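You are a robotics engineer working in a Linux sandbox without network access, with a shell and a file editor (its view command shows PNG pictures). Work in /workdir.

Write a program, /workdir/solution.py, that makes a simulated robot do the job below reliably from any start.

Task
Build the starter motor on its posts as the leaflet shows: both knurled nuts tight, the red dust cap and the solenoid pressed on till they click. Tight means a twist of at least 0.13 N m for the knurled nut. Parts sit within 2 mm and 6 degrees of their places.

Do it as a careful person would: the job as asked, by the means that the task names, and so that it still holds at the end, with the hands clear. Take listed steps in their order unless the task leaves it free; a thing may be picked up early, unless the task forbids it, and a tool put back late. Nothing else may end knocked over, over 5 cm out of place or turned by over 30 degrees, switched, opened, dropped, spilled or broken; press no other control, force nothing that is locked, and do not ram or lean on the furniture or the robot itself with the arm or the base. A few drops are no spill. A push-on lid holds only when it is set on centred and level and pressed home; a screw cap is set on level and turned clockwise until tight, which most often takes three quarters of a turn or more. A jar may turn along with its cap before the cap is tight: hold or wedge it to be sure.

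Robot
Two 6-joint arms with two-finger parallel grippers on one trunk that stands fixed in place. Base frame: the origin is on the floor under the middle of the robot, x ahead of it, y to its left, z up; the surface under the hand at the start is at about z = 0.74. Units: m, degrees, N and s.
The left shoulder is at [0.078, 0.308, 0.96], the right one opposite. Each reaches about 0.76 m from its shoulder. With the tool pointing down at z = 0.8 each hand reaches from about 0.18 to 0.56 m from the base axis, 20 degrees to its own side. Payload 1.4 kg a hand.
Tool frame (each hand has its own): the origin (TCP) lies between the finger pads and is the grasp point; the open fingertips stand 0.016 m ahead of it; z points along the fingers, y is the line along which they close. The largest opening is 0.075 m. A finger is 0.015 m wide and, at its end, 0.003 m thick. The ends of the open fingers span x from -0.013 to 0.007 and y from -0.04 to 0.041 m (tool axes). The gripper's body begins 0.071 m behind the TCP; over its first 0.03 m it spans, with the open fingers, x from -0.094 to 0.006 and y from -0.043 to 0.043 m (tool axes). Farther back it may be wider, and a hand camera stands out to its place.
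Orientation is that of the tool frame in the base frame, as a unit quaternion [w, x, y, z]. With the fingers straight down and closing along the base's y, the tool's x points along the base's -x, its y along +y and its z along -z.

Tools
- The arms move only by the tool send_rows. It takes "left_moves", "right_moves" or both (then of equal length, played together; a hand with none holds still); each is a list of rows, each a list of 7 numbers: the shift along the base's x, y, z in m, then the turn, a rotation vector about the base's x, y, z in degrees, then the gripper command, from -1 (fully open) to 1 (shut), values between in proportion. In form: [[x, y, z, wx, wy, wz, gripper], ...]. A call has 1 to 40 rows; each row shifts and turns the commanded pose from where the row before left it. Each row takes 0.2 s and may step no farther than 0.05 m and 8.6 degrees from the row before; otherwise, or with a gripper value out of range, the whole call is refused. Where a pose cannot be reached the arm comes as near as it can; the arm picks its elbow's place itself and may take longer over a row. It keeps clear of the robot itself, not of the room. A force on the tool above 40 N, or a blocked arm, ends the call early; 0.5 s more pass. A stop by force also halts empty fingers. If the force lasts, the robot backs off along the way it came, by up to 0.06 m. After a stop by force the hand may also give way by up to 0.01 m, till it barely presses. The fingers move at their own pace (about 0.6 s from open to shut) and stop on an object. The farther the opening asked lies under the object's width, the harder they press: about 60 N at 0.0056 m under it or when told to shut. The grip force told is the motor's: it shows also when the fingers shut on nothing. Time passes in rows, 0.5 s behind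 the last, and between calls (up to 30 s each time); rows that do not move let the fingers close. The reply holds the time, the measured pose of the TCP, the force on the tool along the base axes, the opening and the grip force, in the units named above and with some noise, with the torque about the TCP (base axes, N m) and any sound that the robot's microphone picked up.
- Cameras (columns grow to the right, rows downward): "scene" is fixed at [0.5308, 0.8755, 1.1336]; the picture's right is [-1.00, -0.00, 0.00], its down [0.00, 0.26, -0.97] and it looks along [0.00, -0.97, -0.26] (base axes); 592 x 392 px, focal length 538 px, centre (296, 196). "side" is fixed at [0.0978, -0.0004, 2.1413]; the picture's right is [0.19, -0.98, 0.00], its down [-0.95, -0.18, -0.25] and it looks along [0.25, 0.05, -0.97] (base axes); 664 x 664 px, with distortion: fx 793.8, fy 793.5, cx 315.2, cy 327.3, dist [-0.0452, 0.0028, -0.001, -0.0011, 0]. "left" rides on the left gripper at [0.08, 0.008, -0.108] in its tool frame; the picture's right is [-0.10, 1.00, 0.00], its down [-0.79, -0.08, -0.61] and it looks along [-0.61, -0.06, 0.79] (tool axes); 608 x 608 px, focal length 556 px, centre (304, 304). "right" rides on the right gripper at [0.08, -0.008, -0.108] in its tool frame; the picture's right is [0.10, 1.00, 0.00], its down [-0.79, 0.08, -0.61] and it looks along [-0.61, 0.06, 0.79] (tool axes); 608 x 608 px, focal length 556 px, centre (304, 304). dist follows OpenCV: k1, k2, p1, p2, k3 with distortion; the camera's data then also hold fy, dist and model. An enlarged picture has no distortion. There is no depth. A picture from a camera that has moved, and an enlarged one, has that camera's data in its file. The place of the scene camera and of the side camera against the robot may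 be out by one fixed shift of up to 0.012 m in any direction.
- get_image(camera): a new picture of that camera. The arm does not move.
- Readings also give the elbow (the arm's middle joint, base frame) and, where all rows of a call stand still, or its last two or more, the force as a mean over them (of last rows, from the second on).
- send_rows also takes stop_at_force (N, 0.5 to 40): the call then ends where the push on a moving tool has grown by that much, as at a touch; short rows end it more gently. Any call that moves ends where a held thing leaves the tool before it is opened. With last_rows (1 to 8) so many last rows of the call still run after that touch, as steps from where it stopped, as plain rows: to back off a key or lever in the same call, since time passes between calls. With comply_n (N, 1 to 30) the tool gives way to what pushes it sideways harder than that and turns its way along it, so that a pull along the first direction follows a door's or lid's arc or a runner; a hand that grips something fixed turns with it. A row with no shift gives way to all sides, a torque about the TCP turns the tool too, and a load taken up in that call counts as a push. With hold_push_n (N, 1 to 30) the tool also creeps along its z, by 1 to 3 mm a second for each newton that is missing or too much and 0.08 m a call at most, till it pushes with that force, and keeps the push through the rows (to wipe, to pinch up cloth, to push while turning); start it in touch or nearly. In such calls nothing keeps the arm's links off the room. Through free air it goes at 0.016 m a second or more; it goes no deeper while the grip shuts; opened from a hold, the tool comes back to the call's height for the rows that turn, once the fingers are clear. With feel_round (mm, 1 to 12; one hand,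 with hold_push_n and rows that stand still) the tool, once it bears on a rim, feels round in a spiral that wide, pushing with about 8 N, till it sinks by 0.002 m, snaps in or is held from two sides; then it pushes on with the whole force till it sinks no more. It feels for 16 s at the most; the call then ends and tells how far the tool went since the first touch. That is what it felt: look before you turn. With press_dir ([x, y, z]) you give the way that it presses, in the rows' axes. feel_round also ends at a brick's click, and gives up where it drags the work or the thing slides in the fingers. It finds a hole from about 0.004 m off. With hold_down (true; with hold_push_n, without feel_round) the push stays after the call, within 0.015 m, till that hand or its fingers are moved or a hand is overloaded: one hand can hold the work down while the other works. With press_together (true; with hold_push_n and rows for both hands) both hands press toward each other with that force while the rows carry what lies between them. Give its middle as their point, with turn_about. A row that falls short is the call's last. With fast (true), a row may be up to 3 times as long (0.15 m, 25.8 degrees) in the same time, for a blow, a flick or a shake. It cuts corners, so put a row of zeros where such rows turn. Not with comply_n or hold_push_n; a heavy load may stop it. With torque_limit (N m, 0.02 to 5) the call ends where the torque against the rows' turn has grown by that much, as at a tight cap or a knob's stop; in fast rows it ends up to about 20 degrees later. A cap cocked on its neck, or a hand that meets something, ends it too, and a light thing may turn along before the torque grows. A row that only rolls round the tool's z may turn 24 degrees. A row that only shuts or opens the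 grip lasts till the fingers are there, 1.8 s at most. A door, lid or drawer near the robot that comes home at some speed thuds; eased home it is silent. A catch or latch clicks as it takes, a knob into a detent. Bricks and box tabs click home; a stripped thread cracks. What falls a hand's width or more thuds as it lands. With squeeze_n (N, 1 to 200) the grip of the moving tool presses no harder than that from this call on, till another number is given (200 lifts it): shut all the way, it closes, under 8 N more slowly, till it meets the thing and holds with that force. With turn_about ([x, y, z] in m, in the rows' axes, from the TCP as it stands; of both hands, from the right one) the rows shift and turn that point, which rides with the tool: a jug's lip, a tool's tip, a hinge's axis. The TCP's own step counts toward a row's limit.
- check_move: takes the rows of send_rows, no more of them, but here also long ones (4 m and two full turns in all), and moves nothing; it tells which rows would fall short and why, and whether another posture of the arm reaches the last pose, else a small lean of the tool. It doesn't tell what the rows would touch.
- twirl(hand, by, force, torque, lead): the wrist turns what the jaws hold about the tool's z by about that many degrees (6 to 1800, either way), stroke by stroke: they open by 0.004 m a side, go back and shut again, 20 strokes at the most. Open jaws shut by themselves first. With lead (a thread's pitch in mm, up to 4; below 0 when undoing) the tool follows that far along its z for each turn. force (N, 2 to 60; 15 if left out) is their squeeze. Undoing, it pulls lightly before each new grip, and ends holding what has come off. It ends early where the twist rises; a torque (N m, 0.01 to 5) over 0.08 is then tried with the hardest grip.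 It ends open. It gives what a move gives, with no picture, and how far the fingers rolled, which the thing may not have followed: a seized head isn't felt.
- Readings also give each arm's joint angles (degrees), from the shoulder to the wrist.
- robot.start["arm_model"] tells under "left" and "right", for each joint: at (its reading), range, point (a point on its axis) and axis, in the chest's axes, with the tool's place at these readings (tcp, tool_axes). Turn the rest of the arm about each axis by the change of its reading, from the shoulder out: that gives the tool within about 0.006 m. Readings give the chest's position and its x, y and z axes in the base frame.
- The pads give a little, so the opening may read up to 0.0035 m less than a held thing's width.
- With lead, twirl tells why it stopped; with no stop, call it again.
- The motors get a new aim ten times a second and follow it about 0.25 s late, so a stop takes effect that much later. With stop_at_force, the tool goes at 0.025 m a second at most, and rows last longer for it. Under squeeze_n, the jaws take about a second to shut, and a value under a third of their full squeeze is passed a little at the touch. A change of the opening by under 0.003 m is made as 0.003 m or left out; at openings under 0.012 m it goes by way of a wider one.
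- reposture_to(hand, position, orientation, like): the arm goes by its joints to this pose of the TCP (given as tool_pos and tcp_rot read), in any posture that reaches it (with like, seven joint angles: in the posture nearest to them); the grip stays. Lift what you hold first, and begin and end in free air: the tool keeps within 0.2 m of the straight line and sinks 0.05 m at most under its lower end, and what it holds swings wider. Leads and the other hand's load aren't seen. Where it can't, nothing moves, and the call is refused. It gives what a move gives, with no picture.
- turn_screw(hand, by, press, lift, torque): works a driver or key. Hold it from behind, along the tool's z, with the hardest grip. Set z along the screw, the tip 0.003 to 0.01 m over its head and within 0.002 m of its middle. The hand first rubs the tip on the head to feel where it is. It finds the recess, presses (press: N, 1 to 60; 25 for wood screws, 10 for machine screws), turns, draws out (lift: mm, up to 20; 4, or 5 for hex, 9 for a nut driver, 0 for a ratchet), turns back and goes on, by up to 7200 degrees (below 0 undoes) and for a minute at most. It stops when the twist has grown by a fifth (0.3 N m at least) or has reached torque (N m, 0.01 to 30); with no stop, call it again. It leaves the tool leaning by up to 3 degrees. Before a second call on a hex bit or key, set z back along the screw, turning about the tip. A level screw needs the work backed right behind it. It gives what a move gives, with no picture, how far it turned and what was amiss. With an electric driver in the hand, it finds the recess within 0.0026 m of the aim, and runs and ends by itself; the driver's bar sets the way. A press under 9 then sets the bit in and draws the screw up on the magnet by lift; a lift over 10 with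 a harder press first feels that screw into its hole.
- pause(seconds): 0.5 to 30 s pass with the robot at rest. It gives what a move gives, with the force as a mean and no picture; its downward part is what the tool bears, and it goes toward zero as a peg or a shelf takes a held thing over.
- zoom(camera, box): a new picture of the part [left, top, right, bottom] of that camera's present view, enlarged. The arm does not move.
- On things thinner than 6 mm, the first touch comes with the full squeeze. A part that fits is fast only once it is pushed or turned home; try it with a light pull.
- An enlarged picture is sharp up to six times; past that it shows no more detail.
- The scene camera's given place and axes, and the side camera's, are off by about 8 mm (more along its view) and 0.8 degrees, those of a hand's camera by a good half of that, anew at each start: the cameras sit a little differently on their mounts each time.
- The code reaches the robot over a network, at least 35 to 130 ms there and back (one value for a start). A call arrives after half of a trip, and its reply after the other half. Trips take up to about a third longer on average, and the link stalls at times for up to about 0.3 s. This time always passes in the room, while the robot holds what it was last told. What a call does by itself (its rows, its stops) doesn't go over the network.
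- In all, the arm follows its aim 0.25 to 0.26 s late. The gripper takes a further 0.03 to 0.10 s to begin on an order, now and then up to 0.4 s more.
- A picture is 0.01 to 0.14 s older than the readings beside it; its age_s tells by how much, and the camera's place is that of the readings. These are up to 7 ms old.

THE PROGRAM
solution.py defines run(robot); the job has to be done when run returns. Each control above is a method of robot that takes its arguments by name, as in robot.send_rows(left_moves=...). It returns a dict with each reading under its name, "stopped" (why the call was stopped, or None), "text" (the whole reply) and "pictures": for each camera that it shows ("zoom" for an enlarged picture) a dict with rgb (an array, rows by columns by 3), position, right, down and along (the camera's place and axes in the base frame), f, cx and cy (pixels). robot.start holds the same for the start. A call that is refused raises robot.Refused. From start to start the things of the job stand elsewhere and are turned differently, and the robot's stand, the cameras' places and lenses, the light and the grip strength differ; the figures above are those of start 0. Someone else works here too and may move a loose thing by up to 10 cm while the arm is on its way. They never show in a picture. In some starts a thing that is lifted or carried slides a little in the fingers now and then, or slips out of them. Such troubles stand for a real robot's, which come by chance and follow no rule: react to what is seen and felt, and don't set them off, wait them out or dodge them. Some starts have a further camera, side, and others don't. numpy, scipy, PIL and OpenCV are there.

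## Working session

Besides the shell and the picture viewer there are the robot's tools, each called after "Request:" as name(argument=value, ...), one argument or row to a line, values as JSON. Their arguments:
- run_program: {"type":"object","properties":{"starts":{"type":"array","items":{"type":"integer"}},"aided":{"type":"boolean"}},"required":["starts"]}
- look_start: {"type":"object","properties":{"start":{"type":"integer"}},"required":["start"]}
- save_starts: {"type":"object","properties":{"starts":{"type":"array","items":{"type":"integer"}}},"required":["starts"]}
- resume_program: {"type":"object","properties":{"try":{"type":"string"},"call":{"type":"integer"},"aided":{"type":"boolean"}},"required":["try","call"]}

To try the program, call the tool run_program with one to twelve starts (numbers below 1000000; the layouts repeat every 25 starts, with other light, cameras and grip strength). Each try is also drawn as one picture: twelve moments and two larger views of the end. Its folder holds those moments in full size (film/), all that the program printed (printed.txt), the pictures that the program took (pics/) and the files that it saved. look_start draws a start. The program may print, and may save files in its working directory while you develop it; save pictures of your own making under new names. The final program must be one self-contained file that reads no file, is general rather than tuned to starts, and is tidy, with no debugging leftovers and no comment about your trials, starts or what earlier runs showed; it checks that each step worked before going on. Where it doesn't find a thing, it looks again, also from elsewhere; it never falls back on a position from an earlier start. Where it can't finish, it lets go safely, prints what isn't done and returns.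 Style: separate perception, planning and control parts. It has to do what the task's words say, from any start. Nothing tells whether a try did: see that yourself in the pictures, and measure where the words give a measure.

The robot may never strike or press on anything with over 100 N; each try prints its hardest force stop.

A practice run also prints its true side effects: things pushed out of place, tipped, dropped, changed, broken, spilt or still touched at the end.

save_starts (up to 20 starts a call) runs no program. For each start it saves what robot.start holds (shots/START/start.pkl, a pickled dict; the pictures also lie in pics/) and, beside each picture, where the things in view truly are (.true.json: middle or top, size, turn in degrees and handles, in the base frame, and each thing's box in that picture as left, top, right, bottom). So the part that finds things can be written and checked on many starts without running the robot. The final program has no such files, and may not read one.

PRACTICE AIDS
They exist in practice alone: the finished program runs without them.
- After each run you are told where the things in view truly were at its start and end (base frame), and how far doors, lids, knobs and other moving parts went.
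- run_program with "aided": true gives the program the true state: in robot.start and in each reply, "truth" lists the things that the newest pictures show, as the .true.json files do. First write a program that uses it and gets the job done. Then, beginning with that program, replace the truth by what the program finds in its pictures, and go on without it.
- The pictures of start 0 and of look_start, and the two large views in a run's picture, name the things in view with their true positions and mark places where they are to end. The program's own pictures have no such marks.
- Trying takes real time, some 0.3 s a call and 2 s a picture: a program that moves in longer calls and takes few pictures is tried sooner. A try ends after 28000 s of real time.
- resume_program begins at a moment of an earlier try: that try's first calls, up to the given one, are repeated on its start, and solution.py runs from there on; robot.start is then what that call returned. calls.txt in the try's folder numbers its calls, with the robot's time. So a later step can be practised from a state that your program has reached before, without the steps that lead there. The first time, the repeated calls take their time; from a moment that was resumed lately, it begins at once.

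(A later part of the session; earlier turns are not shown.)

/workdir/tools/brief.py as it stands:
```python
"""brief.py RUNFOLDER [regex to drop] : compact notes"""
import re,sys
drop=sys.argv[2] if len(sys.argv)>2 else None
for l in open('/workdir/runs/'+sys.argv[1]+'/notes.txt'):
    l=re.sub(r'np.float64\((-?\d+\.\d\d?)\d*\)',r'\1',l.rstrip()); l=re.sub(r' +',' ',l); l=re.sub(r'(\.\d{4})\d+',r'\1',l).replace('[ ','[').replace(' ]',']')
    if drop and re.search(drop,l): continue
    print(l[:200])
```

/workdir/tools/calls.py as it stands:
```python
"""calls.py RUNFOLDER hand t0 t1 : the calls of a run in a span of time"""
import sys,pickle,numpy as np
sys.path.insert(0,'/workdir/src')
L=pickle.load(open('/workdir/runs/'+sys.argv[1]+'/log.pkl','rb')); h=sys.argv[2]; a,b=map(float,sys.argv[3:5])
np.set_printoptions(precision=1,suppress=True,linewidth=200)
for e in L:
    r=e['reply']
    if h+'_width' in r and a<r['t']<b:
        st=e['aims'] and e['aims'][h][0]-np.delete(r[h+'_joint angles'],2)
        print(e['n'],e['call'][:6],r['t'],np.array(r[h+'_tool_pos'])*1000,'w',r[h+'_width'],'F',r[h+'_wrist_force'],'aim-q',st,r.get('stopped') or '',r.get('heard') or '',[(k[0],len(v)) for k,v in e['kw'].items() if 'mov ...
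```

```bash
cd /workdir; for s in 25 26 27 30 35 40; do echo == $s; python3 tools/brief.py 043_start$s 'candidate' | grep -B3 -E "cut short|met something" | grep -v "^--" | cut -c1-230 | head -24; done 2>&1 | head -110
```

```text
== 25
177 554.4 == kind planet gear hand right cost 5.0 tilt 50.0 lift 0.0 direct False
178 568.0 locate score [0.88] n [197] moved [-0.81 -0.17 0.51 -0.08 0.2 12.98] paint 0.76
179 571.0 blocked strain [0.12 -2.16 6.48 -3.79 0.59 0.15]
180 571.0 TROUBLE trouble the hand has met something
247 820.9 load score [0.73 0.79] n [260 108] anchors [0.78 0.81] moved [0.36 -0.58 1.73 -0.2 0.54 0.13]
248 820.9 miss miss [-3.22 -2.44 -16.76 -1.01 0.98 -0.04] foot [3.8 3. 95.76]
249 827.5 blocked strain [-0.23 1.73 0.37 4.62 -2.83 0.46]
250 827.5 TROUBLE trouble the hand has met something
422 1458.9 turn at 18 h -0.38 w 0.0154 T 0.11 s6 -0.7 heard snap
423 1459.9 turn at 21 h -0.42 w 0.0154 T 0.11 s6 -1.25 heard snap
424 1461.7 stopped text ['stopped in row 2 (left hand): the held thing left the tool; the commanded pose is now the measured one']
425 1461.7 TROUBLE trouble a move was cut short
== 26
 97 308.8 load score [0.94 0.] n [245 0] anchors [0.63 0.8] moved [-0.54 -0.19 0.37 -0.24 0.46 -0.]
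 98 308.8 miss miss [-4.53 5.12 -95.52 -4.61 10.84 2.56] foot [5.03 -6.06 161.52]
 99 310.9 stopped text ['stopped in row 4 (left hand): the force on the tool passed its limit at 42 N (the readings are from after the stop); the commanded pose is now the measured one']
100 310.9 TROUBLE trouble a move was cut short
125 413.6 touch before -1.2691 error -1.4779 strain [0.22 0.21 1.48 -0.9 0.14 0.16]
126 414.6 touch before -1.4779 error -1.5648 strain [0.22 0.42 1.48 -0.79 0.21 0.05]
127 417.3 blocked strain [0.07 -0.29 2.27 -1.16 0.28 0.22]
128 417.3 TROUBLE trouble the hand has met something
131 438.0 touch before -0.8707 error -0.8700 strain [-0.24 0.46 -0.32 0.88 -0.89 0.11]
132 447.1 at grip miss [-0.27 1.49 -1.09 0.47 0.89 -0.36]
133 450.5 stopped text ['stopped in row 2 (right hand): the held thing left the tool; the commanded pose is now the measured one']
134 450.5 TROUBLE trouble a move was cut short
== 27
181 531.0 == kind planet gear hand right cost 6.4 tilt -20.0 lift 0.01 direct True
182 543.7 locate score [0.78] n [225] moved [-2.34 2.4 0.2 -0.1 -0.2 7.15] paint 0.8
183 544.8 stopped text ["right hand out of reach, approached as far as the arm can: row 1 (row 1: the arm would meet the robot's body; short by 0.013 m and 1.0 degrees)"]
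184 544.8 TROUBLE trouble a move was cut short
185 545.5 stopped text ["right hand out of reach, approached as far as the arm can: row 1 (row 1: the arm would meet the robot's body; short by 0.016 m and 1.0 degrees)"]
186 545.5 == kind planet gear hand right cost 7.1 tilt -20.0 lift 0.01 direct True
187 548.4 stopped text ["right hand out of reach, approached as far as the arm can: row 1 (row 1: the arm would meet the robot's body; short by 0.01 m and 2.0 degrees)"]
188 548.4 TROUBLE trouble a move was cut short
189 548.4 == kind planet gear hand right cost 7.8 tilt -20.0 lift 0.01 direct True
190 552.3 stopped text ["right hand out of reach, approached as far as the arm can: row 1 (row 1: the arm would meet the robot's body; short by 0.01 m and 2.0 degrees)"]
191 552.3 TROUBLE trouble a move was cut short
192 552.3 == kind planet gear hand right cost 8.5 tilt -20.0 lift 0.01 direct True
193 556.1 stopped text ["right hand out of reach, approached as far as the arm can: row 1 (row 1: the arm would meet the robot's body; short by 0.009 m and 2.0 degrees)"]
194 556.1 TROUBLE trouble a move was cut short
195 556.1 == kind planet gear hand right cost 9.2 tilt -20.0 lift 0.01 direct True
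196 581.4 stopped text ["right hand out of reach, approached as far as the arm can: row 1 (row 1: the arm would meet the robot's body; short by 0.01 m and 1.0 degrees)"]
197 581.4 TROUBLE trouble a move was cut short
465 1448.1 == kind return spring hand right cost 1.5 tilt 40.0 lift 0.0 direct True
466 1462.3 locate score [0.76] n [111] moved [1.18 1.1 -0.02 0.34 -0.44 -0.] paint 0.85
467 1465.3 blocked strain [-1.62 5.42 0.96 5.08 -6.35 -0.22]
468 1465.3 TROUBLE trouble the hand has met something
== 30
 82 247.4 == kind shift fork hand right cost 6.5 tilt 49.4814 lift 0.008 direct True
 83 270.8 locate score [0.53] n [110] moved [-1.04 5.27 0.46 1.39 -0.13 0.23] paint 0.69
 84 273.8 blocked strain [0.06 0.08 -2.17 0.84 0.11 0.02]
 85 273.8 TROUBLE trouble the hand has met something
345 1239.5 turn at 28 h 4.9 w 0.0161 T 0.04 s6 -0.32 heard snap
346 1248.2 turn at 28 h 4.51 w 0.0156 T 0.04 s6 -0.33 heard snap
347 1254.8 blocked strain [-0.02 -0.74 3.53 -1.55 -0.15 -0.18]
348 1254.8 TROUBLE trouble the hand has met something
351 1281.6 turn at 28 h 3.78 w 0.0161 T 0.04 s6 -0.03 heard snap
352 1290.6 turn at 28 h 3.39 w 0.0161 T 0.07 s6 -0.23 heard snap
353 1296.4 blocked strain [-0.02 -1.84 5.27 -1.54 0.06 0.09]
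354 1296.4 TROUBLE trouble the hand has met something
355 1302.1 nut score [0.8 0.81] n [107 123] moved [0.11 0.14 3.32 -0.34 0.28 -0.06] anchors [0.83 0.77]
356 1311.1 turn at 28 h 2.93 w 0.0159 T 0.02 s6 -0.24 heard snap
357 1318.1 blocked strain [0.01 -1.45 3.87 -0.71 -0.23 0.29]
358 1318.1 TROUBLE trouble the hand has met something
== 35
436 1339.5 nut score [0.83 0.3] n [113 114] moved [-0.06 0.08 5.72 -0.19 -0.05 -0.07] anchors [0.58 0.82]
437 1345.3 turn at 27 h 5.35 w 0.0158 T 0.05 s6 -0.21 heard snap
438 1349.6 blocked strain [-0.21 3.27 -5.04 5.03 -0.76 -0.03]
439 1349.6 TROUBLE trouble the hand has met something
445 1402.5 nut score [0.82 0.82] n [108 121] moved [-0.01 -0.05 2.3 -0.24 0.43 0.04] anchors [0.82 0.78]
446 1412.0 turn at 27 h 1.93 w 0.016 T 0.05 s6 -0.31 heard snap
447 1419.6 blocked strain [-0.1 0.2 -2.21 1.37 -0.25 -0.05]
448 1419.6 TROUBLE trouble the hand has met something
== 40
452 1627.8 turn at 24 h -0.3 w 0.0156 T 0.2 s6 -0.87 heard snap
453 1628.8 turn at 27 h -0.35 w 0.0156 T 0.17 s6 -1.73 heard snap
454 1630.5 stopped text ['stopped in row 2 (left hand): the held thing left the tool; the commanded pose is now the measured one']
455 1630.5 TROUBLE trouble a move was cut short
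```

```bash
cd /workdir; python3 tools/brief.py 043_start26 candidate | awk '$1>=88 && $1<=106' | cut -c1-200; python3 tools/calls.py 043_start26 left 290 313 | cut -c1-200; cat scratch/t_blk.py; cat src/m_mover.py
```

```text
 88 251.2 load score [0.82 0.81] n [176 108] anchors [0.79 0.77] moved [0.03 0.03 -0. 0.14 0.11 0.02]
 89 251.2 miss miss [0.7 -0.82 0.77 -0.41 -1.08 0.11] foot [-0.82 -0.71 53.73]
 90 254.0 load score [0.82 0.79] n [180 110] anchors [0.79 0.77] moved [-0.05 0.01 0.01 -0.07 0.07 -0.04]
 91 254.0 miss miss [0.25 -0.06 0.61 -0.27 -1.17 0.31] foot [-0.06 -0.25 53.89]
 92 257.8 after score [0.79 0.85] n [166 46] moved [0.26 -0.26 -0.01 0.49 -0.34 -1.13] anchors [0.8 0.78] paint 0.74
 93 257.8 == kind ring gear hand left cost 2.3 tilt -40.0 lift 0.003 direct True
 94 276.5 locate score [0.95] n [304] moved [-0.7 -0.65 0.42 0.14 0.03 0.01] paint 0.73
 95 279.4 at grip miss [0.52 0.4 0.98 0.3 -0.52 -0.05]
 96 281.1 shut width 0.051 miss [-1.11 -0.14 0.81 0.17 -0.25 -0.03]
 97 308.8 load score [0.94 0.] n [245 0] anchors [0.63 0.8] moved [-0.54 -0.19 0.37 -0.24 0.46 -0.]
 98 308.8 miss miss [-4.53 5.12 -95.52 -4.61 10.84 2.56] foot [5.03 -6.06 161.52]
 99 310.9 stopped text ['stopped in row 4 (left hand): the force on the tool passed its limit at 42 N (the readings are from after the stop); the commanded pose is now the measured one']
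100 310.9 TROUBLE trouble a move was cut short
101 317.4 == kind ring gear hand left cost 1.9 tilt -40.0 lift 0.004 direct True
102 326.7 load score [0.92 0.74] n [296 174] anchors [0.83 0.77] moved [-0.07 0.06 0.46 0.26 0.02 0.01]
103 326.7 miss miss [0.31 1.55 -5.74 0.03 0.23 0.31] foot [0.21 -2.47 71.74]
104 328.7 load score [0.93 0.75] n [296 173] anchors [0.82 0.78] moved [0.05 0.04 -0.12 0.11 -0.21 0.08]
105 328.7 miss miss [0.57 0.51 -1.23 -0.34 0.42 0.02] foot [-0.05 -1.43 67.23]
106 330.4 swing foot [-0.23 -0.69 61.9] strain [-0.09 0.03 0.03 0.24 -0.03 -0.06]
135 send_r 295.0 [427.5 116.9 959. ] w 0.051 F [-3.4, 5.2, -3.0] aim-q [ 15.2  11.4  -9.8  -0.   12.  -24.1]   [('l', 40)]
136 send_r 297.6 [418.4  -3.9 953.6] w 0.051 F [-2.8, 4.9, -0.4] aim-q [ 0.1 -0.   0.3  0.2  0.4 -0.6]   [('l', 10)]
137 send_r 300.5 [419.   -6.2 933.8] w 0.051 F [-10.7, 0.7, 21.3] aim-q [ -1.9   6.1   3.1  -6.8 -10.4   0.4]   [('l', 11)]
138 send_r 305.4 [419.   -6.3 933.8] w 0.051 F [-10.8, 1.9, 20.6] aim-q [ -2.    6.    3.1  -6.8 -10.9   0.5]   [('r', 16)]
139 send_r 308.8 [419.3  -5.9 933.6] w 0.051 F [-12.4, 0.1, 23.2] aim-q [ -2.4   6.5   2.9  -6.8 -11.9   1.1]   [('l', 14)]
142 send_r 310.9 [419.2  -1.4 936.9] w 0.051 F [-0.4, 0.2, 0.3] aim-q [ -3.2  11.2   4.3 -11.  -18.8   2.5] stopped in row 4 (left hand): the force on the tool passed its limit at 42 N (the readings a
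"""t_blk.py RUN state t..."""
from t_route import *
run,state=sys.argv[1:3]; job=restore(f'/workdir/runs/{run}/{state}.pkl'); w=job.world; L=pickle.load(open(f'/workdir/runs/{run}/log.pkl','rb'))
for t in map(float,sys.argv[3:]):
    E=[e for e in L if 't' in e['reply'] and t-4<e['reply']['t']<t+.1 and e['call']=='send_rows']
    for e in E:
        r=e['reply']; h=[x for x in HANDS if x+'_moves' in e['kw']][0]; q=joint_reading(r,h); T=job.calibration.tool(Posture(h,q,0)); qo=joint_reading(r,other(h))
        names=[(b[0],b[1]) for b in w.bodies()]; out=[]
        for b in names:
            O=Obstacles([b]); c,cw=O.clearance(T[None],r[h+'_width'],r[h+'_width'])[0],O.wrist_clearance(h,T[None])[0]
            nm=next((k.name for k in KINDS if k.shape is b[0]),'housing' if b[0] is HOUSING else 'leaflet' if b[0] is LEAFLET else 'fix')
            if c<8*MM or cw<20*MM: out.append('%s hand %.0f wrist %.0f'%(nm,c/MM,cw/MM))
        print('%.1f'%r['t'],h,'q',q.round(1),'aim-q',(e['aims'][h][0]-q).round(2),'tcp',(T[:3,3]/MM).round(),'F',r[h+'_wrist_force'],'gnd %.0f trunk %.0f arms %.0f'%(ground_clearance(w,T[None],r[h+'_width'])[0]/MM,trunk_gap(h,T[None])[0]/MM,ball_gap(arm_balls(h,q),arm_balls(other(h),qo))/MM),out)
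    print()
from l_survey import *


class Mover:
    """Takes the arms through free air."""

    def __init__(self, rig, calibration, world):
        self.rig, self.calibration, self.world = rig, calibration, world

    def traveller(self, hand, opening=None, sweep=()):
        """sweep lists poses that the other hand is going to take."""
        arm, rival = self.rig.arms[hand], other(hand)
        balls = [arm_balls(rival, q) for q in [self.rig.joints(rival), *(solve_joints(rival, sweep)[0] if len(sweep) else ())]]
        return Traveller(self.world, hand, arm.width if opening is None else opening, arm.load and arm.load.body,
                         tuple(map(np.concatenate, zip(*balls))))

    def set_opening(self, hand, opening):
        """Opens or shuts an empty hand, after lifting it to where there is room for that."""
        rig = self.rig
        if abs(rig.arms[hand].width - opening) > 2 * MM:
            traveller, here = self.traveller(hand), rig.joints(hand)
            widths = sorted((rig.arms[hand].width, opening))
            for joints in [here] + [traveller.lifted(here, up) for up in (0.03, 0.06, 0.1, 0.15)]:
                if traveller.obstacles.clearance(arm_chain(hand, joints)[0][None], *widths)[0] > 7 * MM:
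                    break
            if joints is not here:
                self.go(hand, joints)
            rig.set_opening(hand, opening)

    def rise(self, hand):
        """Lifts a hand well above the table, and parks it."""
        traveller, here = self.traveller(hand), self.rig.joints(hand)
        up = self.world.board_top + 0.16 - self.rig.tool(hand)[2, 3]
        if up > 0.02:
            above = traveller.lifted(here, up)
            if traveller.room(arm_chain(hand, above)[0][None])[0] > 12 * MM:
                self.go(hand, above)
        self.park(hand)

    def park(self, hand):
        """Takes a hand out to its side, as far as the table reaches."""
        tool = pose(leaning_tool(10 * SIDE[hand], 10), (0.3, 0.42 * SIDE[hand], 1.04))
        tool = shifted(tool, EY * SIDE[hand] * min(wall_gap(self.world, tool[None])[0] - 0.035, 0))
        if gap(self.rig.tool(hand), tool)[0] > 0.03:
            self.go(hand, solve_joints(hand, tool)[0][0], make_room=False)

    def park_both(self):
        """Takes both hands up and out to their sides, whichever of them can go first."""
        with contextlib.suppress(NoWay):
            self.rise(HANDS[0])
        for hand in HANDS[::-1]:
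            self.rise(hand)

    def go(self, hand, joints, opening=None, make_room=True):
        """Takes an arm to some joint angles, parking the other if that is in the way."""
        if opening is not None:
            self.set_opening(hand, opening)
        traveller = self.traveller(hand)
        crowded = make_room and traveller.arm_gap(joints) < ARM_MARGIN + 30 * MM
        path = None if crowded else traveller.path(self.rig.joints(hand), joints)
        if path is None and make_room:
            self.park(other(hand))
            path = self.traveller(hand).path(self.rig.joints(hand), joints)
        if path is None:
            raise NoWay("there is no clear way")
        self.rig.travel({hand: path[0]}, path[1] * (0.6 if self.rig.arms[hand].load else 1))

    def go_to(self, hand, tool, opening=None):
        joints, margin = solve_joints(hand, tool)
        if margin[0] < -3:
            raise Stuck("a pose is out of reach")
        self.go(hand, np.clip(joints[0], JOINT_LOW + 3, JOINT_HIGH - 3), opening)

    def make_room(self, hand, sweep):
        """Parks the other arm if it is near any of some poses that a hand is going to take."""
        traveller = self.traveller(hand)
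        if min(map(traveller.arm_gap, solve_joints(hand, sweep)[0])) < ARM_MARGIN + 10 * MM:
            self.park(other(hand))

    def look_from(self, hand, points, distances, preference, occluders=(), sweep=()):
        """Takes a hand's camera to where it sees some points. Tells whether there is such a place."""
        choices = looking_tools(self.calibration.mount(hand), distances)
        joints = best_viewpoint(self.traveller(hand, FULL_OPENING, sweep), choices, points, occluders, preference,
                                self.rig.joints(hand))
        if joints is None:
            return False
        self.go(hand, joints, FULL_OPENING, make_room=False)
        return True

    def watch(self, hand, points, tool, sweep):
        """Brings the other hand's camera to where it sees some points from the side while a hand works at them."""
        own = unit(points.mean(0) - apply(tool, self.calibration.mount(hand)[:3, 3]))

        def preference(lines):
            length = np.linalg.norm(lines, axis=1)
            return 1.5 * (lines @ own / length) ** 2 + 1.5 * np.abs(lines[:, 2] / length + 0.55) + 4 * length

        occluders = gripper_bodies(tool, self.rig.arms[hand].width) + [(CAMERA_BODY, tool)] + self.world.motor()
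        try:
            if self.look_from(other(hand), points, (0.22, 0.26, 0.31, 0.37, 0.43, 0.5), preference, occluders, sweep):
                return [hand, other(hand)]
        except Stuck:
            self.back_out(other(hand))
        self.make_room(hand, sweep)
        return [hand]

    def back_out(self, hand):
        """Takes a hand back into free air after something has gone wrong."""
        rig, arm = self.rig, self.rig.arms[hand]
        arm.push, points, arm.exit = 0.0, arm.exit, []
        if not points and self.traveller(hand).room(rig.tool(hand)[None])[0] < 6 * MM:
            points = [rig.tool(hand)[:3, 3] + EZ * 0.04]
        for point in points:
            try:
                rig.go_straight(hand, pose(rig.tool(hand)[:3, :3], point), 0.008, rest=1)
            except Lost:
                raise
            except Stuck:
                continue
```

```bash
cd /workdir; ls runs/043_start26/n | grep -E "^09[0-9]_"; cp runs/043_start26/n/097_load.jpg scratch/o.jpg
```

```text
090_load.jpg
092_after.jpg
094_locate.jpg
097_load.jpg
```

View /workdir/scratch/o.jpg

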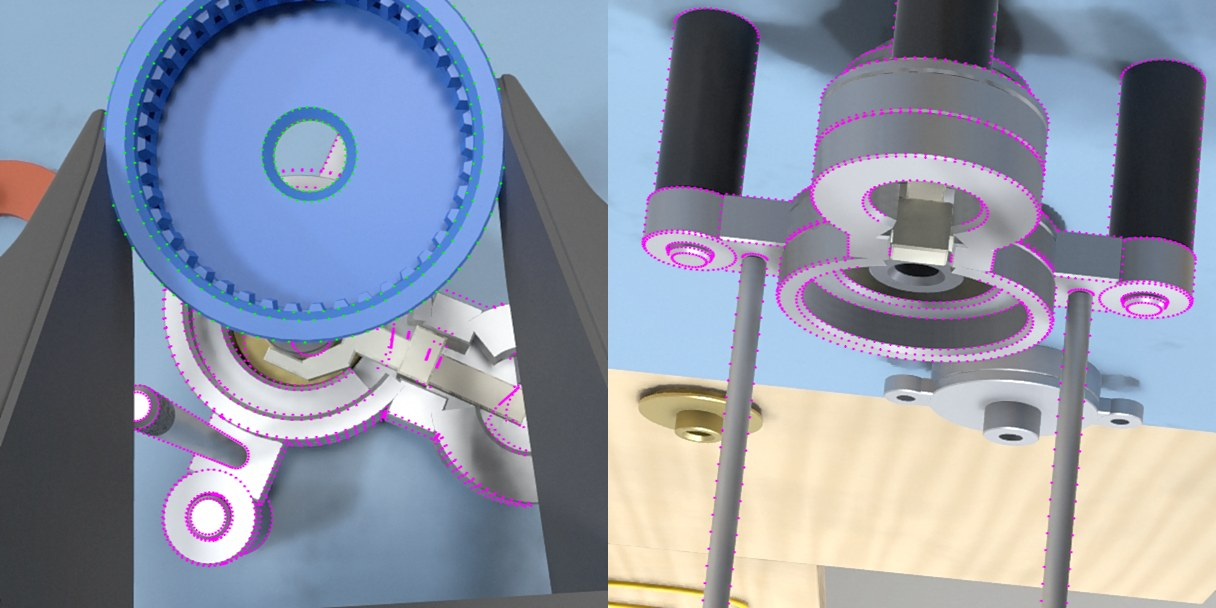

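```bash
cd /workdir/scratch; python3 ../tools/brief.py 043_start25 candidate | awk '$1>=240 && $1<=254' | cut -c1-170; python3 t_blk.py 043_start25 n/247 815 827.5 2>&1 | cut -c1-230; python3 ../tools/calls.py 043_start25 left 805 828 | cut -c1-170;  python3 t_blk.py 043_start27 n/466 1465.3 | cut -c1-250; cp ../runs/043_start27/n/466_locate.jpg o.jpg
```

```text
240 812.5 swing foot [0.35 -0.24 165.29] strain [0.02 -0.02 0.02 -0.02 0.03 -0.18]
241 814.7 load score [0.77 0.76] n [267 271] anchors [0.83 0.79] moved [0.05 0.36 -0.06 0.18 -0.19 0.16]
242 814.7 miss miss [0.87 -0.04 -4.93 -0.21 0.21 -0.52] foot [-0.53 0.43 119.93]
243 816.5 load score [0.73 0.89] n [263 334] anchors [0.95 0.81] moved [0.22 -0.07 -0.15 -0.09 -0.71 -0.08]
244 816.5 miss miss [1. 0.58 1.31 0.12 0.59 0.01] foot [-0.66 -0.2 113.69]
245 818.0 swing foot [-0.74 -0.57 109.51] strain [-0.02 0.04 -0.17 0.11 -0.05 -0.09]
246 819.0 swing foot [-0.63 0.05 108.72] strain [-0.05 -0.03 -0.15 0.32 -0.02 -0.11]
247 820.9 load score [0.73 0.79] n [260 108] anchors [0.78 0.81] moved [0.36 -0.58 1.73 -0.2 0.54 0.13]
248 820.9 miss miss [-3.22 -2.44 -16.76 -1.01 0.98 -0.04] foot [3.8 3. 95.76]
249 827.5 blocked strain [-0.23 1.73 0.37 4.62 -2.83 0.46]
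250 827.5 TROUBLE trouble the hand has met something
251 833.0 == kind field frame hand right cost 1.0 tilt 70.0 lift 0.0 direct True
252 847.2 load score [0.7 0.89] n [345 430] anchors [0.9 0.78] moved [-3.37 -0.42 -1.13 -0.96 3.8 1.06]
253 847.2 miss miss [4.1 2.7 4.27 1.58 -4.35 -1.11] foot [-3.78 -2.29 110.73]
254 854.0 load score [0.7 0.87] n [344 424] anchors [0.88 0.79] moved [0.16 0.23 -0.46 -0.01 0.03 0.07]
811.5 right q [ 44.4  17.7 114.4 -16.5 119.4  14. ] aim-q [ 0.26  0.97  0.37 -0.99  0.24  0.15] tcp [468.   8. 958.] F [-0.6, -0.7, -3.1] gnd 166 trunk 157 arms 30 []
812.5 right q [ 44.5  18.  114.4 -16.5 119.4  14. ] aim-q [ 0.24  0.82  0.37 -1.    0.22  0.15] tcp [468.   8. 956.] F [0.1, -1.2, -4.1] gnd 164 trunk 156 arms 29 []
814.7 right q [ 45.2  23.9 120.4 -30.1 121.   13.5] aim-q [ 0.3   0.95  0.09 -0.71  0.6   0.03] tcp [466.   8. 910.] F [0.3, 0.5, -2.9] gnd 114 trunk 150 arms 31 []

823.9 right q [ 44.9  29.2 121.3 -37.7 121.7  14.5] aim-q [-0.21  3.21  0.28  2.16 -1.4   0.64] tcp [472.   9. 885.] F [-6.1, -3.5, 4.0] gnd 82 trunk 156 arms 34 ['armature hand 8 wrist 965']
825.1 right q [ 45.1  29.7 121.1 -38.3 122.4  14.4] aim-q [-0.4   3.4   0.43  3.58 -2.53  0.74] tcp [473.   9. 884.] F [-5.8, -3.8, 3.1] gnd 80 trunk 157 arms 34 ['armature hand 8 wrist 962']
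826.3 right q [ 45.1  29.9 121.3 -38.9 122.3  14.2] aim-q [-0.43  3.66  1.03  4.48 -3.39  0.93] tcp [473.  10. 883.] F [-5.7, -2.9, 6.4] gnd 79 trunk 157 arms 33 ['armature hand 7 wrist 961']
827.5 right q [ 45.2  29.9 121.3 -38.5 122.2  14.2] aim-q [-0.48  3.97  1.02  5.57 -4.1   1.14] tcp [472.  10. 881.] F [-9.1, -4.3, 7.4] gnd 78 trunk 156 arms 33 ['armature hand 7 wrist 961']

467 send_r 807.1 [ 410.   164.5 1021.3] w 0.0746 F [2.4, -0.3, 0.4] aim-q [ 0.1 -0.5  0.7 -0.9 -0.4 -0.3]   [('l', 19)]
470 send_r 809.0 [ 409.9  164.5 1021.2] w 0.0746 F [2.4, 0.4, 1.7] aim-q [ 0.1 -0.5  0.7 -0.9 -0.4 -0.3]   [('r', 3)]
471 send_r 810.0 [ 409.9  164.5 1021.2] w 0.0746 F [2.6, 0.4, 0.2] aim-q [ 0.1 -0.5  0.7 -0.9 -0.4 -0.3]   [('r', 2)]
474 send_r 811.5 [ 409.8  164.4 1021.1] w 0.0746 F [2.5, 0.3, 0.7] aim-q [ 0.1 -0.5  0.7 -0.9 -0.4 -0.3]   [('r', 2)]
475 send_r 812.5 [ 409.8  164.4 1021.1] w 0.0746 F [2.4, 0.4, 1.2] aim-q [ 0.1 -0.5  0.6 -0.9 -0.4 -0.3]   [('r', 2)]
476 send_r 814.7 [ 409.7  164.3 1021. ] w 0.0746 F [2.9, 0.3, 1.3] aim-q [ 0.1 -0.5  0.6 -0.9 -0.4 -0.3]   [('r', 8)]
479 send_r 816.5 [ 409.6  164.3 1020.9] w 0.0746 F [2.1, 0.3, 1.8] aim-q [ 0.1 -0.5  0.6 -0.9 -0.4 -0.3]   [('r', 3)]
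482 send_r 818.0 [ 409.5  164.3 1020.8] w 0.0746 F [2.1, 0.1, 0.4] aim-q [ 0.1 -0.4  0.6 -0.9 -0.4 -0.3]   [('r', 2)]
483 send_r 819.0 [ 409.5  164.2 1020.8] w 0.0746 F [1.9, 0.5, 0.8] aim-q [ 0.1 -0.4  0.6 -0.9 -0.4 -0.3]   [('r', 2)]
484 send_r 820.9 [ 409.3  164.  1020.7] w 0.0746 F [2.0, 1.0, 0.4] aim-q [ 0.1 -0.4  0.6 -0.9 -0.4 -0.3]   [('r', 6)]
487 send_r 822.7 [ 409.3  164.  1020.7] w 0.0746 F [2.2, 1.2, 0.8] aim-q [ 0.1 -0.4  0.6 -0.9 -0.4 -0.3]   [('r', 3)]
488 send_r 823.9 [ 409.2  164.  1020.6] w 0.0746 F [2.5, -0.5, 0.8] aim-q [ 0.1 -0.4  0.6 -0.9 -0.4 -0.3]   [('r', 3)]
489 send_r 825.1 [ 409.2  163.9 1020.6] w 0.0746 F [1.7, 0.6, 0.4] aim-q [ 0.1 -0.4  0.5 -0.9 -0.4 -0.3]   [('r', 3)]
490 send_r 826.3 [ 409.2  163.9 1020.6] w 0.0746 F [1.1, 0.2, 0.3] aim-q [ 0.  -0.4  0.5 -0.9 -0.4 -0.3]   [('r', 3)]
491 send_r 827.5 [ 409.1  163.9 1020.5] w 0.0746 F [2.3, 0.4, 0.7] aim-q [ 0.  -0.4  0.5 -0.9 -0.4 -0.3]   [('r', 3)]
1462.3 right q [ 55.8  26.9 113.    4.3 105.3  22. ] aim-q [ 0.1   0.49 -0.23 -0.34  0.45  0.37] tcp [340.  50. 827.] F [-0.4, -1.4, 1.2] gnd 61 trunk 31 arms 212 []
1464.1 right q [ 57.2  30.5 114.8  -8.1 110.   22.7] aim-q [-1.    4.55  0.6   0.97 -3.97 -0.2 ] tcp [355.  69. 818.] F [-12.6, -8.2, 14.1] gnd 53 trunk 40 arms 208 ['housing hand 1 wrist 965', 'end bracket hand 6 wrist 965', 'knurled nut hand 3 wris
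1465.3 right q [ 57.7  31.6 115.4 -11.9 111.9  23.4] aim-q [-1.51  5.99  0.89  4.79 -6.68  0.03] tcp [358.  74. 816.] F [-15.8, -12.1, 19.5] gnd 51 trunk 41 arms 206 ['housing hand 1 wrist 960', 'end bracket hand 4 wrist 960', 'knurled nut hand 2 wri
```

View /workdir/scratch/o.jpg

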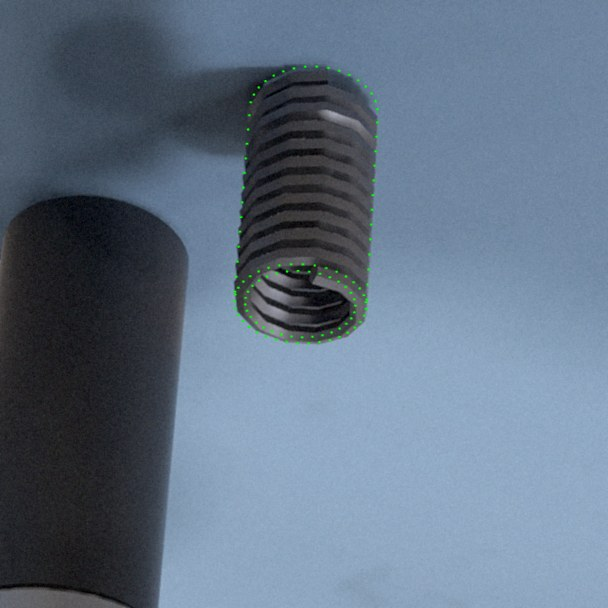

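```bash
cd /workdir/scratch; python3 t_blk.py 043_start27 n/182 544.8 548.4 552.3 581.4 2>&1 | cut -c1-200; sed -n '1,140p' ../src/g_world.py; sed -n '/^def trunk_gap/,$p' ../src/g_world.py
```

```text
543.7 right q [  72.9   48.8   84.9   39.4  107.9 -107.3] aim-q [ 1.12  0.81 -2.01  2.84  0.35  0.13] tcp [293. 125. 788.] F [-1.1, -4.4, 2.0] gnd 32 trunk 12 arms 69 []
544.8 right q [  73.    48.8   84.9   39.4  107.9 -107.3] aim-q [ 1.95  4.63 -3.21  1.1   0.57  2.43] tcp [293. 125. 788.] F [-0.3, -2.5, 1.2] gnd 32 trunk 12 arms 69 []

544.8 right q [  73.    48.8   84.9   39.4  107.9 -107.3] aim-q [ 1.95  4.63 -3.21  1.1   0.57  2.43] tcp [293. 125. 788.] F [-0.3, -2.5, 1.2] gnd 32 trunk 12 arms 69 []
545.5 right q [  73.    48.8   84.9   39.4  107.9 -107.3] aim-q [ 0.92 -1.71  0.    1.01  0.    0.  ] tcp [293. 125. 788.] F [-0.5, -2.4, 1.6] gnd 32 trunk 12 arms 69 []
548.4 right q [  73.    48.8   84.9   39.4  107.9 -107.2] aim-q [ 1.3   2.51 -3.88  3.99 -0.01  2.  ] tcp [293. 125. 789.] F [-0.5, -1.2, 0.6] gnd 33 trunk 12 arms 68 []

548.4 right q [  73.    48.8   84.9   39.4  107.9 -107.2] aim-q [ 1.3   2.51 -3.88  3.99 -0.01  2.  ] tcp [293. 125. 789.] F [-0.5, -1.2, 0.6] gnd 33 trunk 12 arms 68 []
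552.3 right q [  72.9   48.8   84.9   39.4  107.9 -107.2] aim-q [ 1.32  2.52 -3.87  3.99  0.02  2.01] tcp [293. 125. 789.] F [0.2, -1.7, -0.1] gnd 33 trunk 12 arms 69 []

581.4 right q [  73.1   48.9   84.2   40.4  107.9 -107.2] aim-q [ 1.18  2.39 -3.24  2.97  0.    2.  ] tcp [292. 126. 790.] F [0.0, -2.2, 1.1] gnd 34 trunk 12 arms 67 []

from b_kinematics import *
from d_parts import *

ROOMY = 14 * MM
TABLE_ENDS = -0.635, 0.65
LOOSELY_SEATED = (PINION, FORK, CARRIER, PLANET, ARMATURE, PLUNGER, SPRING)
MOUNT = Shape([box(20, 140, -420, 420, 790, 870, "black")]
              + [Tube(65, 870, 1010, "black", at=(60, k * 300)) for k in (-1, 1)])


class Thing:
    """A part, where it was last seen."""

    def __init__(self, kind, T, score=1.0):
        self.kind, self.T, self.score = kind, T, score

    @property
    def body(self):
        return self.kind.shape, self.T

    @property
    def middle(self):
        return apply(self.T, self.kind.shape.middle)


class World:
    """What is known of the work place, in the base frame."""

    def __init__(self, bench):
        self.bench = bench
        self.loose, self.built, self.leaflet, self.unseen, self.failed_tools, self.doubted = [], [], None, [], [], []
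        self._shape = [], HOUSING

    @property
    def fixtures(self):
        return [(HOLDERS, self.bench), (MOUNT, np.eye(4))] + [(LEAFLET, self.leaflet)] * (self.leaflet is not None) + self.unseen

    @property
    def board(self):
        return apply(self.bench, BOARD_MIDDLE)[:2]

    @property
    def board_top(self):
        return self.bench[2, 3] + BOARD_MIDDLE[2]

    def on_board(self, points, beyond=0.0):
        return (np.abs((points[..., :2] - self.board) @ self.bench[:2, :2]) < BOARD_HALF + beyond).all(-1)

    def ground(self, points, beyond=0.0):
        return self.board_top - BOARD_THICKNESS * ~self.on_board(points, beyond)

    def on_motor(self, point):
        x, y, z = apply(inv(self.bench), point) / MM
        return abs(x) < 65 and -85 < y < 35 and z > 25

    def doubt(self, thing):
        """Forgets a loose part. It takes a clear sight to find it in the same place again."""
        self.loose.remove(thing)
        self.doubted.append(thing)

    def is_doubted(self, thing):
        return any(some.kind is thing.kind and np.linalg.norm(some.middle - thing.middle) < 20 * MM for some in self.doubted)

    def slide_board(self, bench):
        """Moves the board, with all that stands on it, so that the bench comes to a new pose."""
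        change = bench @ inv(self.bench)
        for thing in self.loose:
            if self.on_board(thing.middle):
                thing.T = change @ thing.T
        self.bench = bench

    def motor(self, without=None):
        return [(HOUSING, self.bench)] + [(thing.kind.shape, self.bench @ thing.T) for thing in self.built if thing is not without]

    def built_part(self, kind):
        return next(thing for thing in self.built if thing.kind is kind)

    def count_built(self, kind):
        return sum(thing.kind is kind for thing in self.built)

    def move_built(self, thing, T):
        """Gives a part of the motor a new pose in the bench frame. The carrier takes its planets along."""
        for rider in self.built:
            if thing.kind is CARRIER and rider.kind is PLANET:
                rider.T = T @ inv(thing.T) @ rider.T
        thing.T = T

    def drift(self, step, height):
        """How far the base of a step has taken the step's axis sideways, at a height (mm)."""
        if step.base is None:
            return np.zeros(3)
        ideal = seat_pose(next(s for s in STEPS if s.kind is step.base))
        point = np.r_[step.seat[:2], height] * MM
        return self.bench[:3, :3] @ (apply(self.built_part(step.base).T @ inv(ideal), point) - point) * [1, 1, 0]

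    def seat(self, step):
        return shifted(self.bench @ seat_pose(step), self.drift(step, step.seat[2]) * step.gates[-1].on_base)

    def leaning(self, step, seat):
        """A seat's pose, tipped as its step's part is when the hand brings it."""
        axis = cross(seat[:3, 3] - self.bench[:3, 3], EZ)
        return turned_about(seat, turn(axis, step.lean), seat[:3, 3]) if step.lean else seat

    def motor_shape(self, without=None):
        """The housing and what is built on it, less the parts that sit loosely, as one shape in the bench frame."""
        firm = [thing for thing in self.built if thing.kind not in LOOSELY_SEATED and thing is not without]
        key = [thing.T.tobytes() for thing in firm]
        if self._shape[0] != key:
            solids = [solid.placed(upright(thing.T, thing.kind.shape.middle)) for thing in firm for solid in thing.kind.shape.solids]
            self._shape = key, Shape(HOUSING.solids + solids, slot=SLOT)
        return self._shape[1]

    def bodies(self, without=None):
        return self.motor(without) + [thing.body for thing in self.loose if thing is not without] + self.fixtures

    def obstacles(self, without=None):
        return Obstacles(self.bodies(without), self.board_top)


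def box_distance(*sides):
    outside = np.sqrt(sum(np.maximum(side, 0) ** 2 for side in sides))
    return outside + np.minimum(functools.reduce(np.maximum, sides), 0)


def gripper_distance(points, shut, opened):
    """Distance of points (tool frame) from the gripper, with all that its fingers sweep between two openings."""
    x, y, z = points[..., 0] / MM, np.abs(points[..., 1]) / MM, points[..., 2] / MM
    front, back, thick = (np.interp(z, FINGER_SECTIONS[::-1, 0], FINGER_SECTIONS[::-1, k]) for k in (1, 2, 3))
    finger = box_distance(np.maximum(x - front, 0.75 * (back - x)),
                          np.maximum(shut / MM / 2 - y, y - opened / MM / 2 - thick), np.abs(z + 27.5) - 43.5)
    body = box_distance(np.abs(x + 44) - 51, y - 46, np.abs(z + 82.5) - 17.5)
    motor = box_distance(np.hypot(x + 44, y) - 31, np.abs(z + 150) - 55)
    camera = np.minimum(box_distance(np.hypot(x - 87, z + 122) - 17, y - 22),
                        box_distance(np.abs(x - 30) - 50, y - 12, np.abs(z + 125) - 7))
    sway = 0.028 * np.clip(5 - z, 0, 150)
    return (np.minimum(np.minimum(finger, body), np.minimum(motor, camera)) - sway) * MM


def finger_rims():
    """Points along the edges of the end of a finger, its pad at y = 0."""
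def trunk_gap(hand, tools):
    x, y, z = transformed(inv(ARM_STANDS[hand]) @ tools, HAND_BALLS[:, :3]).T
    return (box_distance(x - 0.139, np.abs(y) - 0.42, z - 0.87).T - HAND_BALLS[:, 3]).min(1)


def arm_balls(hand, q):
    """Centres and radii of balls that cover an arm."""
    tool, joints, axes = arm_chain(hand, q)
    links = np.vstack([np.linspace(joints[1], joints[2], 4), np.linspace(joints[2], joints[3], 5)[1:], joints[4]])
    links = np.vstack([links, joints[4] + SIDE[hand] * axes[4] * 0.045])
    return np.vstack([links, apply(tool, HAND_BALLS[:, :3])]), np.r_[np.full(len(links), 0.062), HAND_BALLS[:, 3]]


def ball_gap(a, b):
    return (np.linalg.norm(a[0][:, None] - b[0], axis=2) - a[1][:, None] - b[1]).min()
```

```bash
cd /workdir; sed -n '60,228p' src/k_sight.py
```

```text
        if picture is None:
            picture = self.robot.get_image(camera=hand)["pictures"][hand]
        view = view_of(picture, self.calibration.camera(self.rig.arms[hand].posture))
        view.posture, view.balance = self.rig.arms[hand].posture, self.balances.get(hand)
        view.doubt_point = view.eye + view.camera[:3, 2] * 0.15 if around is None else around
        view.doubt = self.calibration.doubt(view.posture, view.doubt_point)
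        view.hands = self.hands(hand)
        return view

    def hands(self, hand):
        """The hands as far as they can hide things from the camera of one of them."""
        return [body for side in (hand, other(hand)) for body in self.rig.bodies(side)[:3]] + [(CAMERA_BODY, self.rig.tool(other(hand)))]

    def loads(self):
        return [body for hand in HANDS for body in self.rig.bodies(hand)[3:]]

    def learn_fingers(self, hand, view):
        camera = self.calibration.mount(hand)
        fit = fit_fingers(View(view.rgb, view.f, view.centre, camera), self.rig.arms[hand].width,
                          1 + 2.5 * self.calibration.mount_spread(hand))
        return fit.score > 0.7 and self.calibration.learn_mount(hand, camera, fit)

    def search_housing(self, view):
        """Finds the housing in a view though it may be far from where it is expected."""
        bench, starts = self.calibration.bench(), []
        middle = apply(bench, HOUSING.middle)
        reach = min(6 + 3 * math.sqrt(self.calibration.doubt(view.posture, middle).diagonal()[:3].max()) / MM, 80)
        for roll, scale in itertools.product((-5, -2.5, 0, 2.5, 5), (0.9, 0.95, 1, 1.05, 1.1)) if reach > 15 else [(0, 1)]:
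            T = shifted(turned_about(bench, turn(middle - view.eye, roll), middle), (middle - view.eye) * (scale - 1))
            merit, shift = slide_search(HOUSING, T, view, reach, grain=1.5, most=200)
            starts.append((merit, swung(T, view, shift, apply(T, HOUSING.middle))))
        starts.sort(key=lambda start: -start[0])
        fit = max((fit_pose(HOUSING, T, [view], stiffness(30, 6), slack=5) for _, T in starts[:3]), key=lambda fit: fit.score)
        return fit_pose(HOUSING, fit.T, [view], stiffness(30, 6), slack=1, most=1200)

    def learn_housing(self, view):
        """Calibrates with a view of the bare housing. Tells whether it showed the housing well."""
        self.place(view, sure=True)
        if len(seen_edges(HOUSING, self.calibration.bench(), view)[0]) < 250:
            return False
        fit = self.search_housing(view)
        note("housing", hand=view.posture.hand, fit=fit, moved=motion_between(self.calibration.bench(), fit.T, fit.point))
        return fit.score > 0.55 and fit.count > 250 and self.calibration.learn_bench(view, fit)

    def learn_board(self, view):
        """Calibrates with the edges of the board that a view shows: first those of its colour, then all."""
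        self.place(view, sure=True)
        bench = self.calibration.bench()
        occluders = [(HOUSING, bench)]
        points = seen_edges(BOARD_TOP, bench, view, occluders)[0]
        if len(points) < 25:
            return False
        blue = cv2.resize(paint_map(view, "board") // 2 + 60, tuple(view.size.tolist()))
        coloured = View(np.dstack([blue] * 3), view.f, view.centre, view.camera)
        coloured.hands = view.hands
        fit = fit_pose(BOARD_TOP, bench, [coloured], stiffness(10, 1.5), occluders, 9, points.mean(0), finest=2)
        fit = fit_pose(BOARD_TOP, fit.T, [view], stiffness(30, 6), occluders, 1.5, points.mean(0))
        note("board", hand=view.posture.hand, fit=fit, moved=motion_between(bench, fit.T, fit.point))
        return fit.score > 0.6 and self.calibration.learn_bench(view, fit)

    def place(self, view, sure=False):
        """Gives a view, taken with the hand open, the pose that the calibration now makes of its posture."""
        view.camera = self.calibration.camera(view.posture)
        view.doubt_point = view.eye + view.camera[:3, 2] * 0.3
        view.doubt = np.zeros((6, 6)) if sure else self.calibration.doubt(view.posture, view.doubt_point)
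        view.hands = gripper_bodies(self.calibration.tool(view.posture), FULL_OPENING) + view.hands[3:]

    def anchor(self, view, without=None):
        """Corrects a view's pose, and with it its hand's, by where it shows the motor. Tells whether it could."""
        world, shape, arm = self.world, self.world.motor_shape(without), self.rig.arms[view.posture.hand]
        doubt, view.doubt = view.doubt, np.zeros((6, 6))
        pivot = apply(inv(world.bench), view.doubt_point)
        occluders = self.loads() + [thing.body for thing in world.loose] + world.fixtures
        unsure = [thing for thing in world.built if thing.kind in LOOSELY_SEATED] + [without] * bool(without)
        occluders += [(thing.kind.shape, world.bench @ thing.T) for thing in unsure]
        expected = inv(arm.fix) @ world.bench
        _, shift = slide_search(shape, expected, view, 5, occluders, grain=0.5, most=400)
        start = swung(expected, view, shift, view.doubt_point)
        fit = fit_pose(shape, start, [view], np.linalg.inv(4 * doubt), occluders, 1.5, pivot, world.bench, most=1200)
        view.anchored = fit.score > 0.52 and fit.count > 80
        view.doubt = fit.covariance(view.doubt_point) if view.anchored else doubt
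        if view.anchored:
            arm.fix = world.bench @ inv(fit.T)
        view.camera, view.hands = arm.fix @ view.camera, self.hands(view.posture.hand)
        view.anchor_score = fit.score
        return view.anchored

    def follow_motor(self, view):
        """Looks for the motor farther afield, in case the board has slid. Tells whether it was found."""
        world, shape, starts = self.world, self.world.motor_shape(), []
        for yaw in range(-12, 13, 3):
            T = world.bench @ pose(turn(EZ, yaw))
            merit, shift = slide_search(shape, T, view, 45, self.loads(), grain=1.0, most=300)
            starts.append((merit, slid(T, view, shift, view.doubt_point, level=True)))
        starts.sort(key=lambda start: -start[0])
        fit = max((fit_pose(shape, T, [view], stiffness((10, 10, 0.1), (0.05, 0.05, 4)), self.loads(), 4) for _, T in starts[:3]),
                  key=lambda fit: fit.score)
        note("motor", [view], [(shape, fit.seen_at)], fit=fit, moved=motion_between(world.bench, fit.T, world.bench[:3, 3]))
        found = fit.score > max(0.5, view.anchor_score + 0.15) and fit.count > 150
        if found:
            world.slide_board(pose(turn(EZ, yaw_of(fit.T[:3, 0])), [*fit.T[:2, 3], world.bench[2, 3]]))
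        return found

    def motor_views(self, hands, point, without=None):
        """Views of a point of the motor, placed by the motor itself, less a part whose place is in doubt."""
        views = [self.picture(hand, point, 0.07) for hand in hands]
        if not any([self.anchor(view, without) for view in views]) and any(self.follow_motor(view) for view in views[::-1]):
            for view in views:
                self.anchor(view, without)
        return views

    def seat_views(self, hands, step):
        """Views of the motor with a step's part on it, as is hoped."""
        part = Thing(step.kind, seat_pose(step))
        return self.motor_views(hands, apply(self.world.seat(step), EZ * step.kind.height), without=part)

    def measure_load(self, hand, views, steady):
        """Measures how a part lies in the hand. Unless it has been steady since the last look, it may have slid far."""
        load, tool = self.rig.arms[hand].load, self.rig.tool(hand)
        kind, expected, pads = load.kind, tool @ load.T, apply(tool, EZ * 10 * MM)
        occluders = self.world.motor()
        prior = stiffness((2, 0.7, 2), (1.5, 4, 2.5), tool[:3, :3])

        def fit(start):
            return fit_part(kind, start, views, prior, occluders, 2.0, apply(inv(start), pads), most=900)

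        def merit(found):
            return found.score - 0.004 * angle_between(found.T[:3, 2], expected[:3, 2]) - 4 * gap(found.T, expected)[0]

        best = fit(expected)
        if not steady and kind in (CARRIER, BRUSH_PLATE):
            turned = max(map(fit, best.T @ spins(wrap(np.arange(12, kind.period, 12), kind.period))), key=lambda found: found.score)
            best, expected = (turned, turned.T) if turned.score > best.score + 0.03 else (best, expected)
        if not steady or best.score < load.score - 0.1:
            shifts = np.array([(x, 0, z) for x in range(-12, 13, 2) for z in range(-10, 19, 2)]) @ tool[:3, :3].T * MM
            poses = poses_near(expected, pads, shifts, [turn(tool[:3, 1], a) for a in range(-24, 25, 4)])
            for start in likeliest_poses(kind.shape, poses, views, occluders, 1.2):
                if gap(start, best.T)[0] > 2 * MM or angle_between(start[:3, 2], best.T[:3, 2]) > 3:
                    best = max(best, fit(start), key=lambda found: merit(found) + 0.03 * (found is best))
        return best

    def measure_seated(self, kind, seat, views):
        """Measures a part that should be on its seat but may have stuck above it, have tipped or have turned."""
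        occluders = self.loads() + self.world.motor()
        middle = apply(seat, kind.shape.middle)

        def fit(start):
            return fit_part(kind, start, views, stiffness((1, 1, 2), (2.5, 2.5, 8)), occluders, 1.5)

        def merit(found):
            return found.score * min(found.count / 60, 1) - 8 * gap(found.T, seat)[0] - 0.003 * angle_between(found.T[:3, 2], EZ)

        starts = [shifted(seat, EZ * up * MM) for up in (0, 3, 6, 10)]
        starts += [seat @ pose(turn(EZ, a)) for a in range(-45, 61, 15) if a and kind in (CARRIER, BRUSH_PLATE)]
        best = max(map(fit, starts), key=merit)
        if best.score < 0.62 or gap(best.T, seat)[0] > 1.5 * MM:
            shifts = np.array(list(itertools.product(range(-6, 7, 2), range(-6, 7, 2), range(0, 15, 2)))) * MM
            turns = [np.eye(3)] + [turn(heading(a), tilt) for tilt in (7, 14) for a in range(0, 360, 45)]
            poses = poses_near(shifted(seat, EZ * 4 * MM), middle + EZ * 4 * MM, shifts - EZ * 4 * MM, turns)
            best = max(best, *map(fit, likeliest_poses(kind.shape, poses, views, occluders, 1.2)), key=merit)
        return best

    def measure_nut(self, nut, views):
        """Measures how high a nut is on its stud. It may have gone down since it was last seen."""
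        T, occluders = self.world.bench @ nut.T, self.world.motor(without=nut)
        return max((fit_pose(NUT.shape, shifted(T, -EZ * down * MM), views, stiffness((0.3, 0.3, 2), 1), occluders, 1.0)
                    for down in (0, 1.5, 3, 4.5, 6)), key=lambda fit: fit.score)

    def measure_built(self, thing, views, turns):
```

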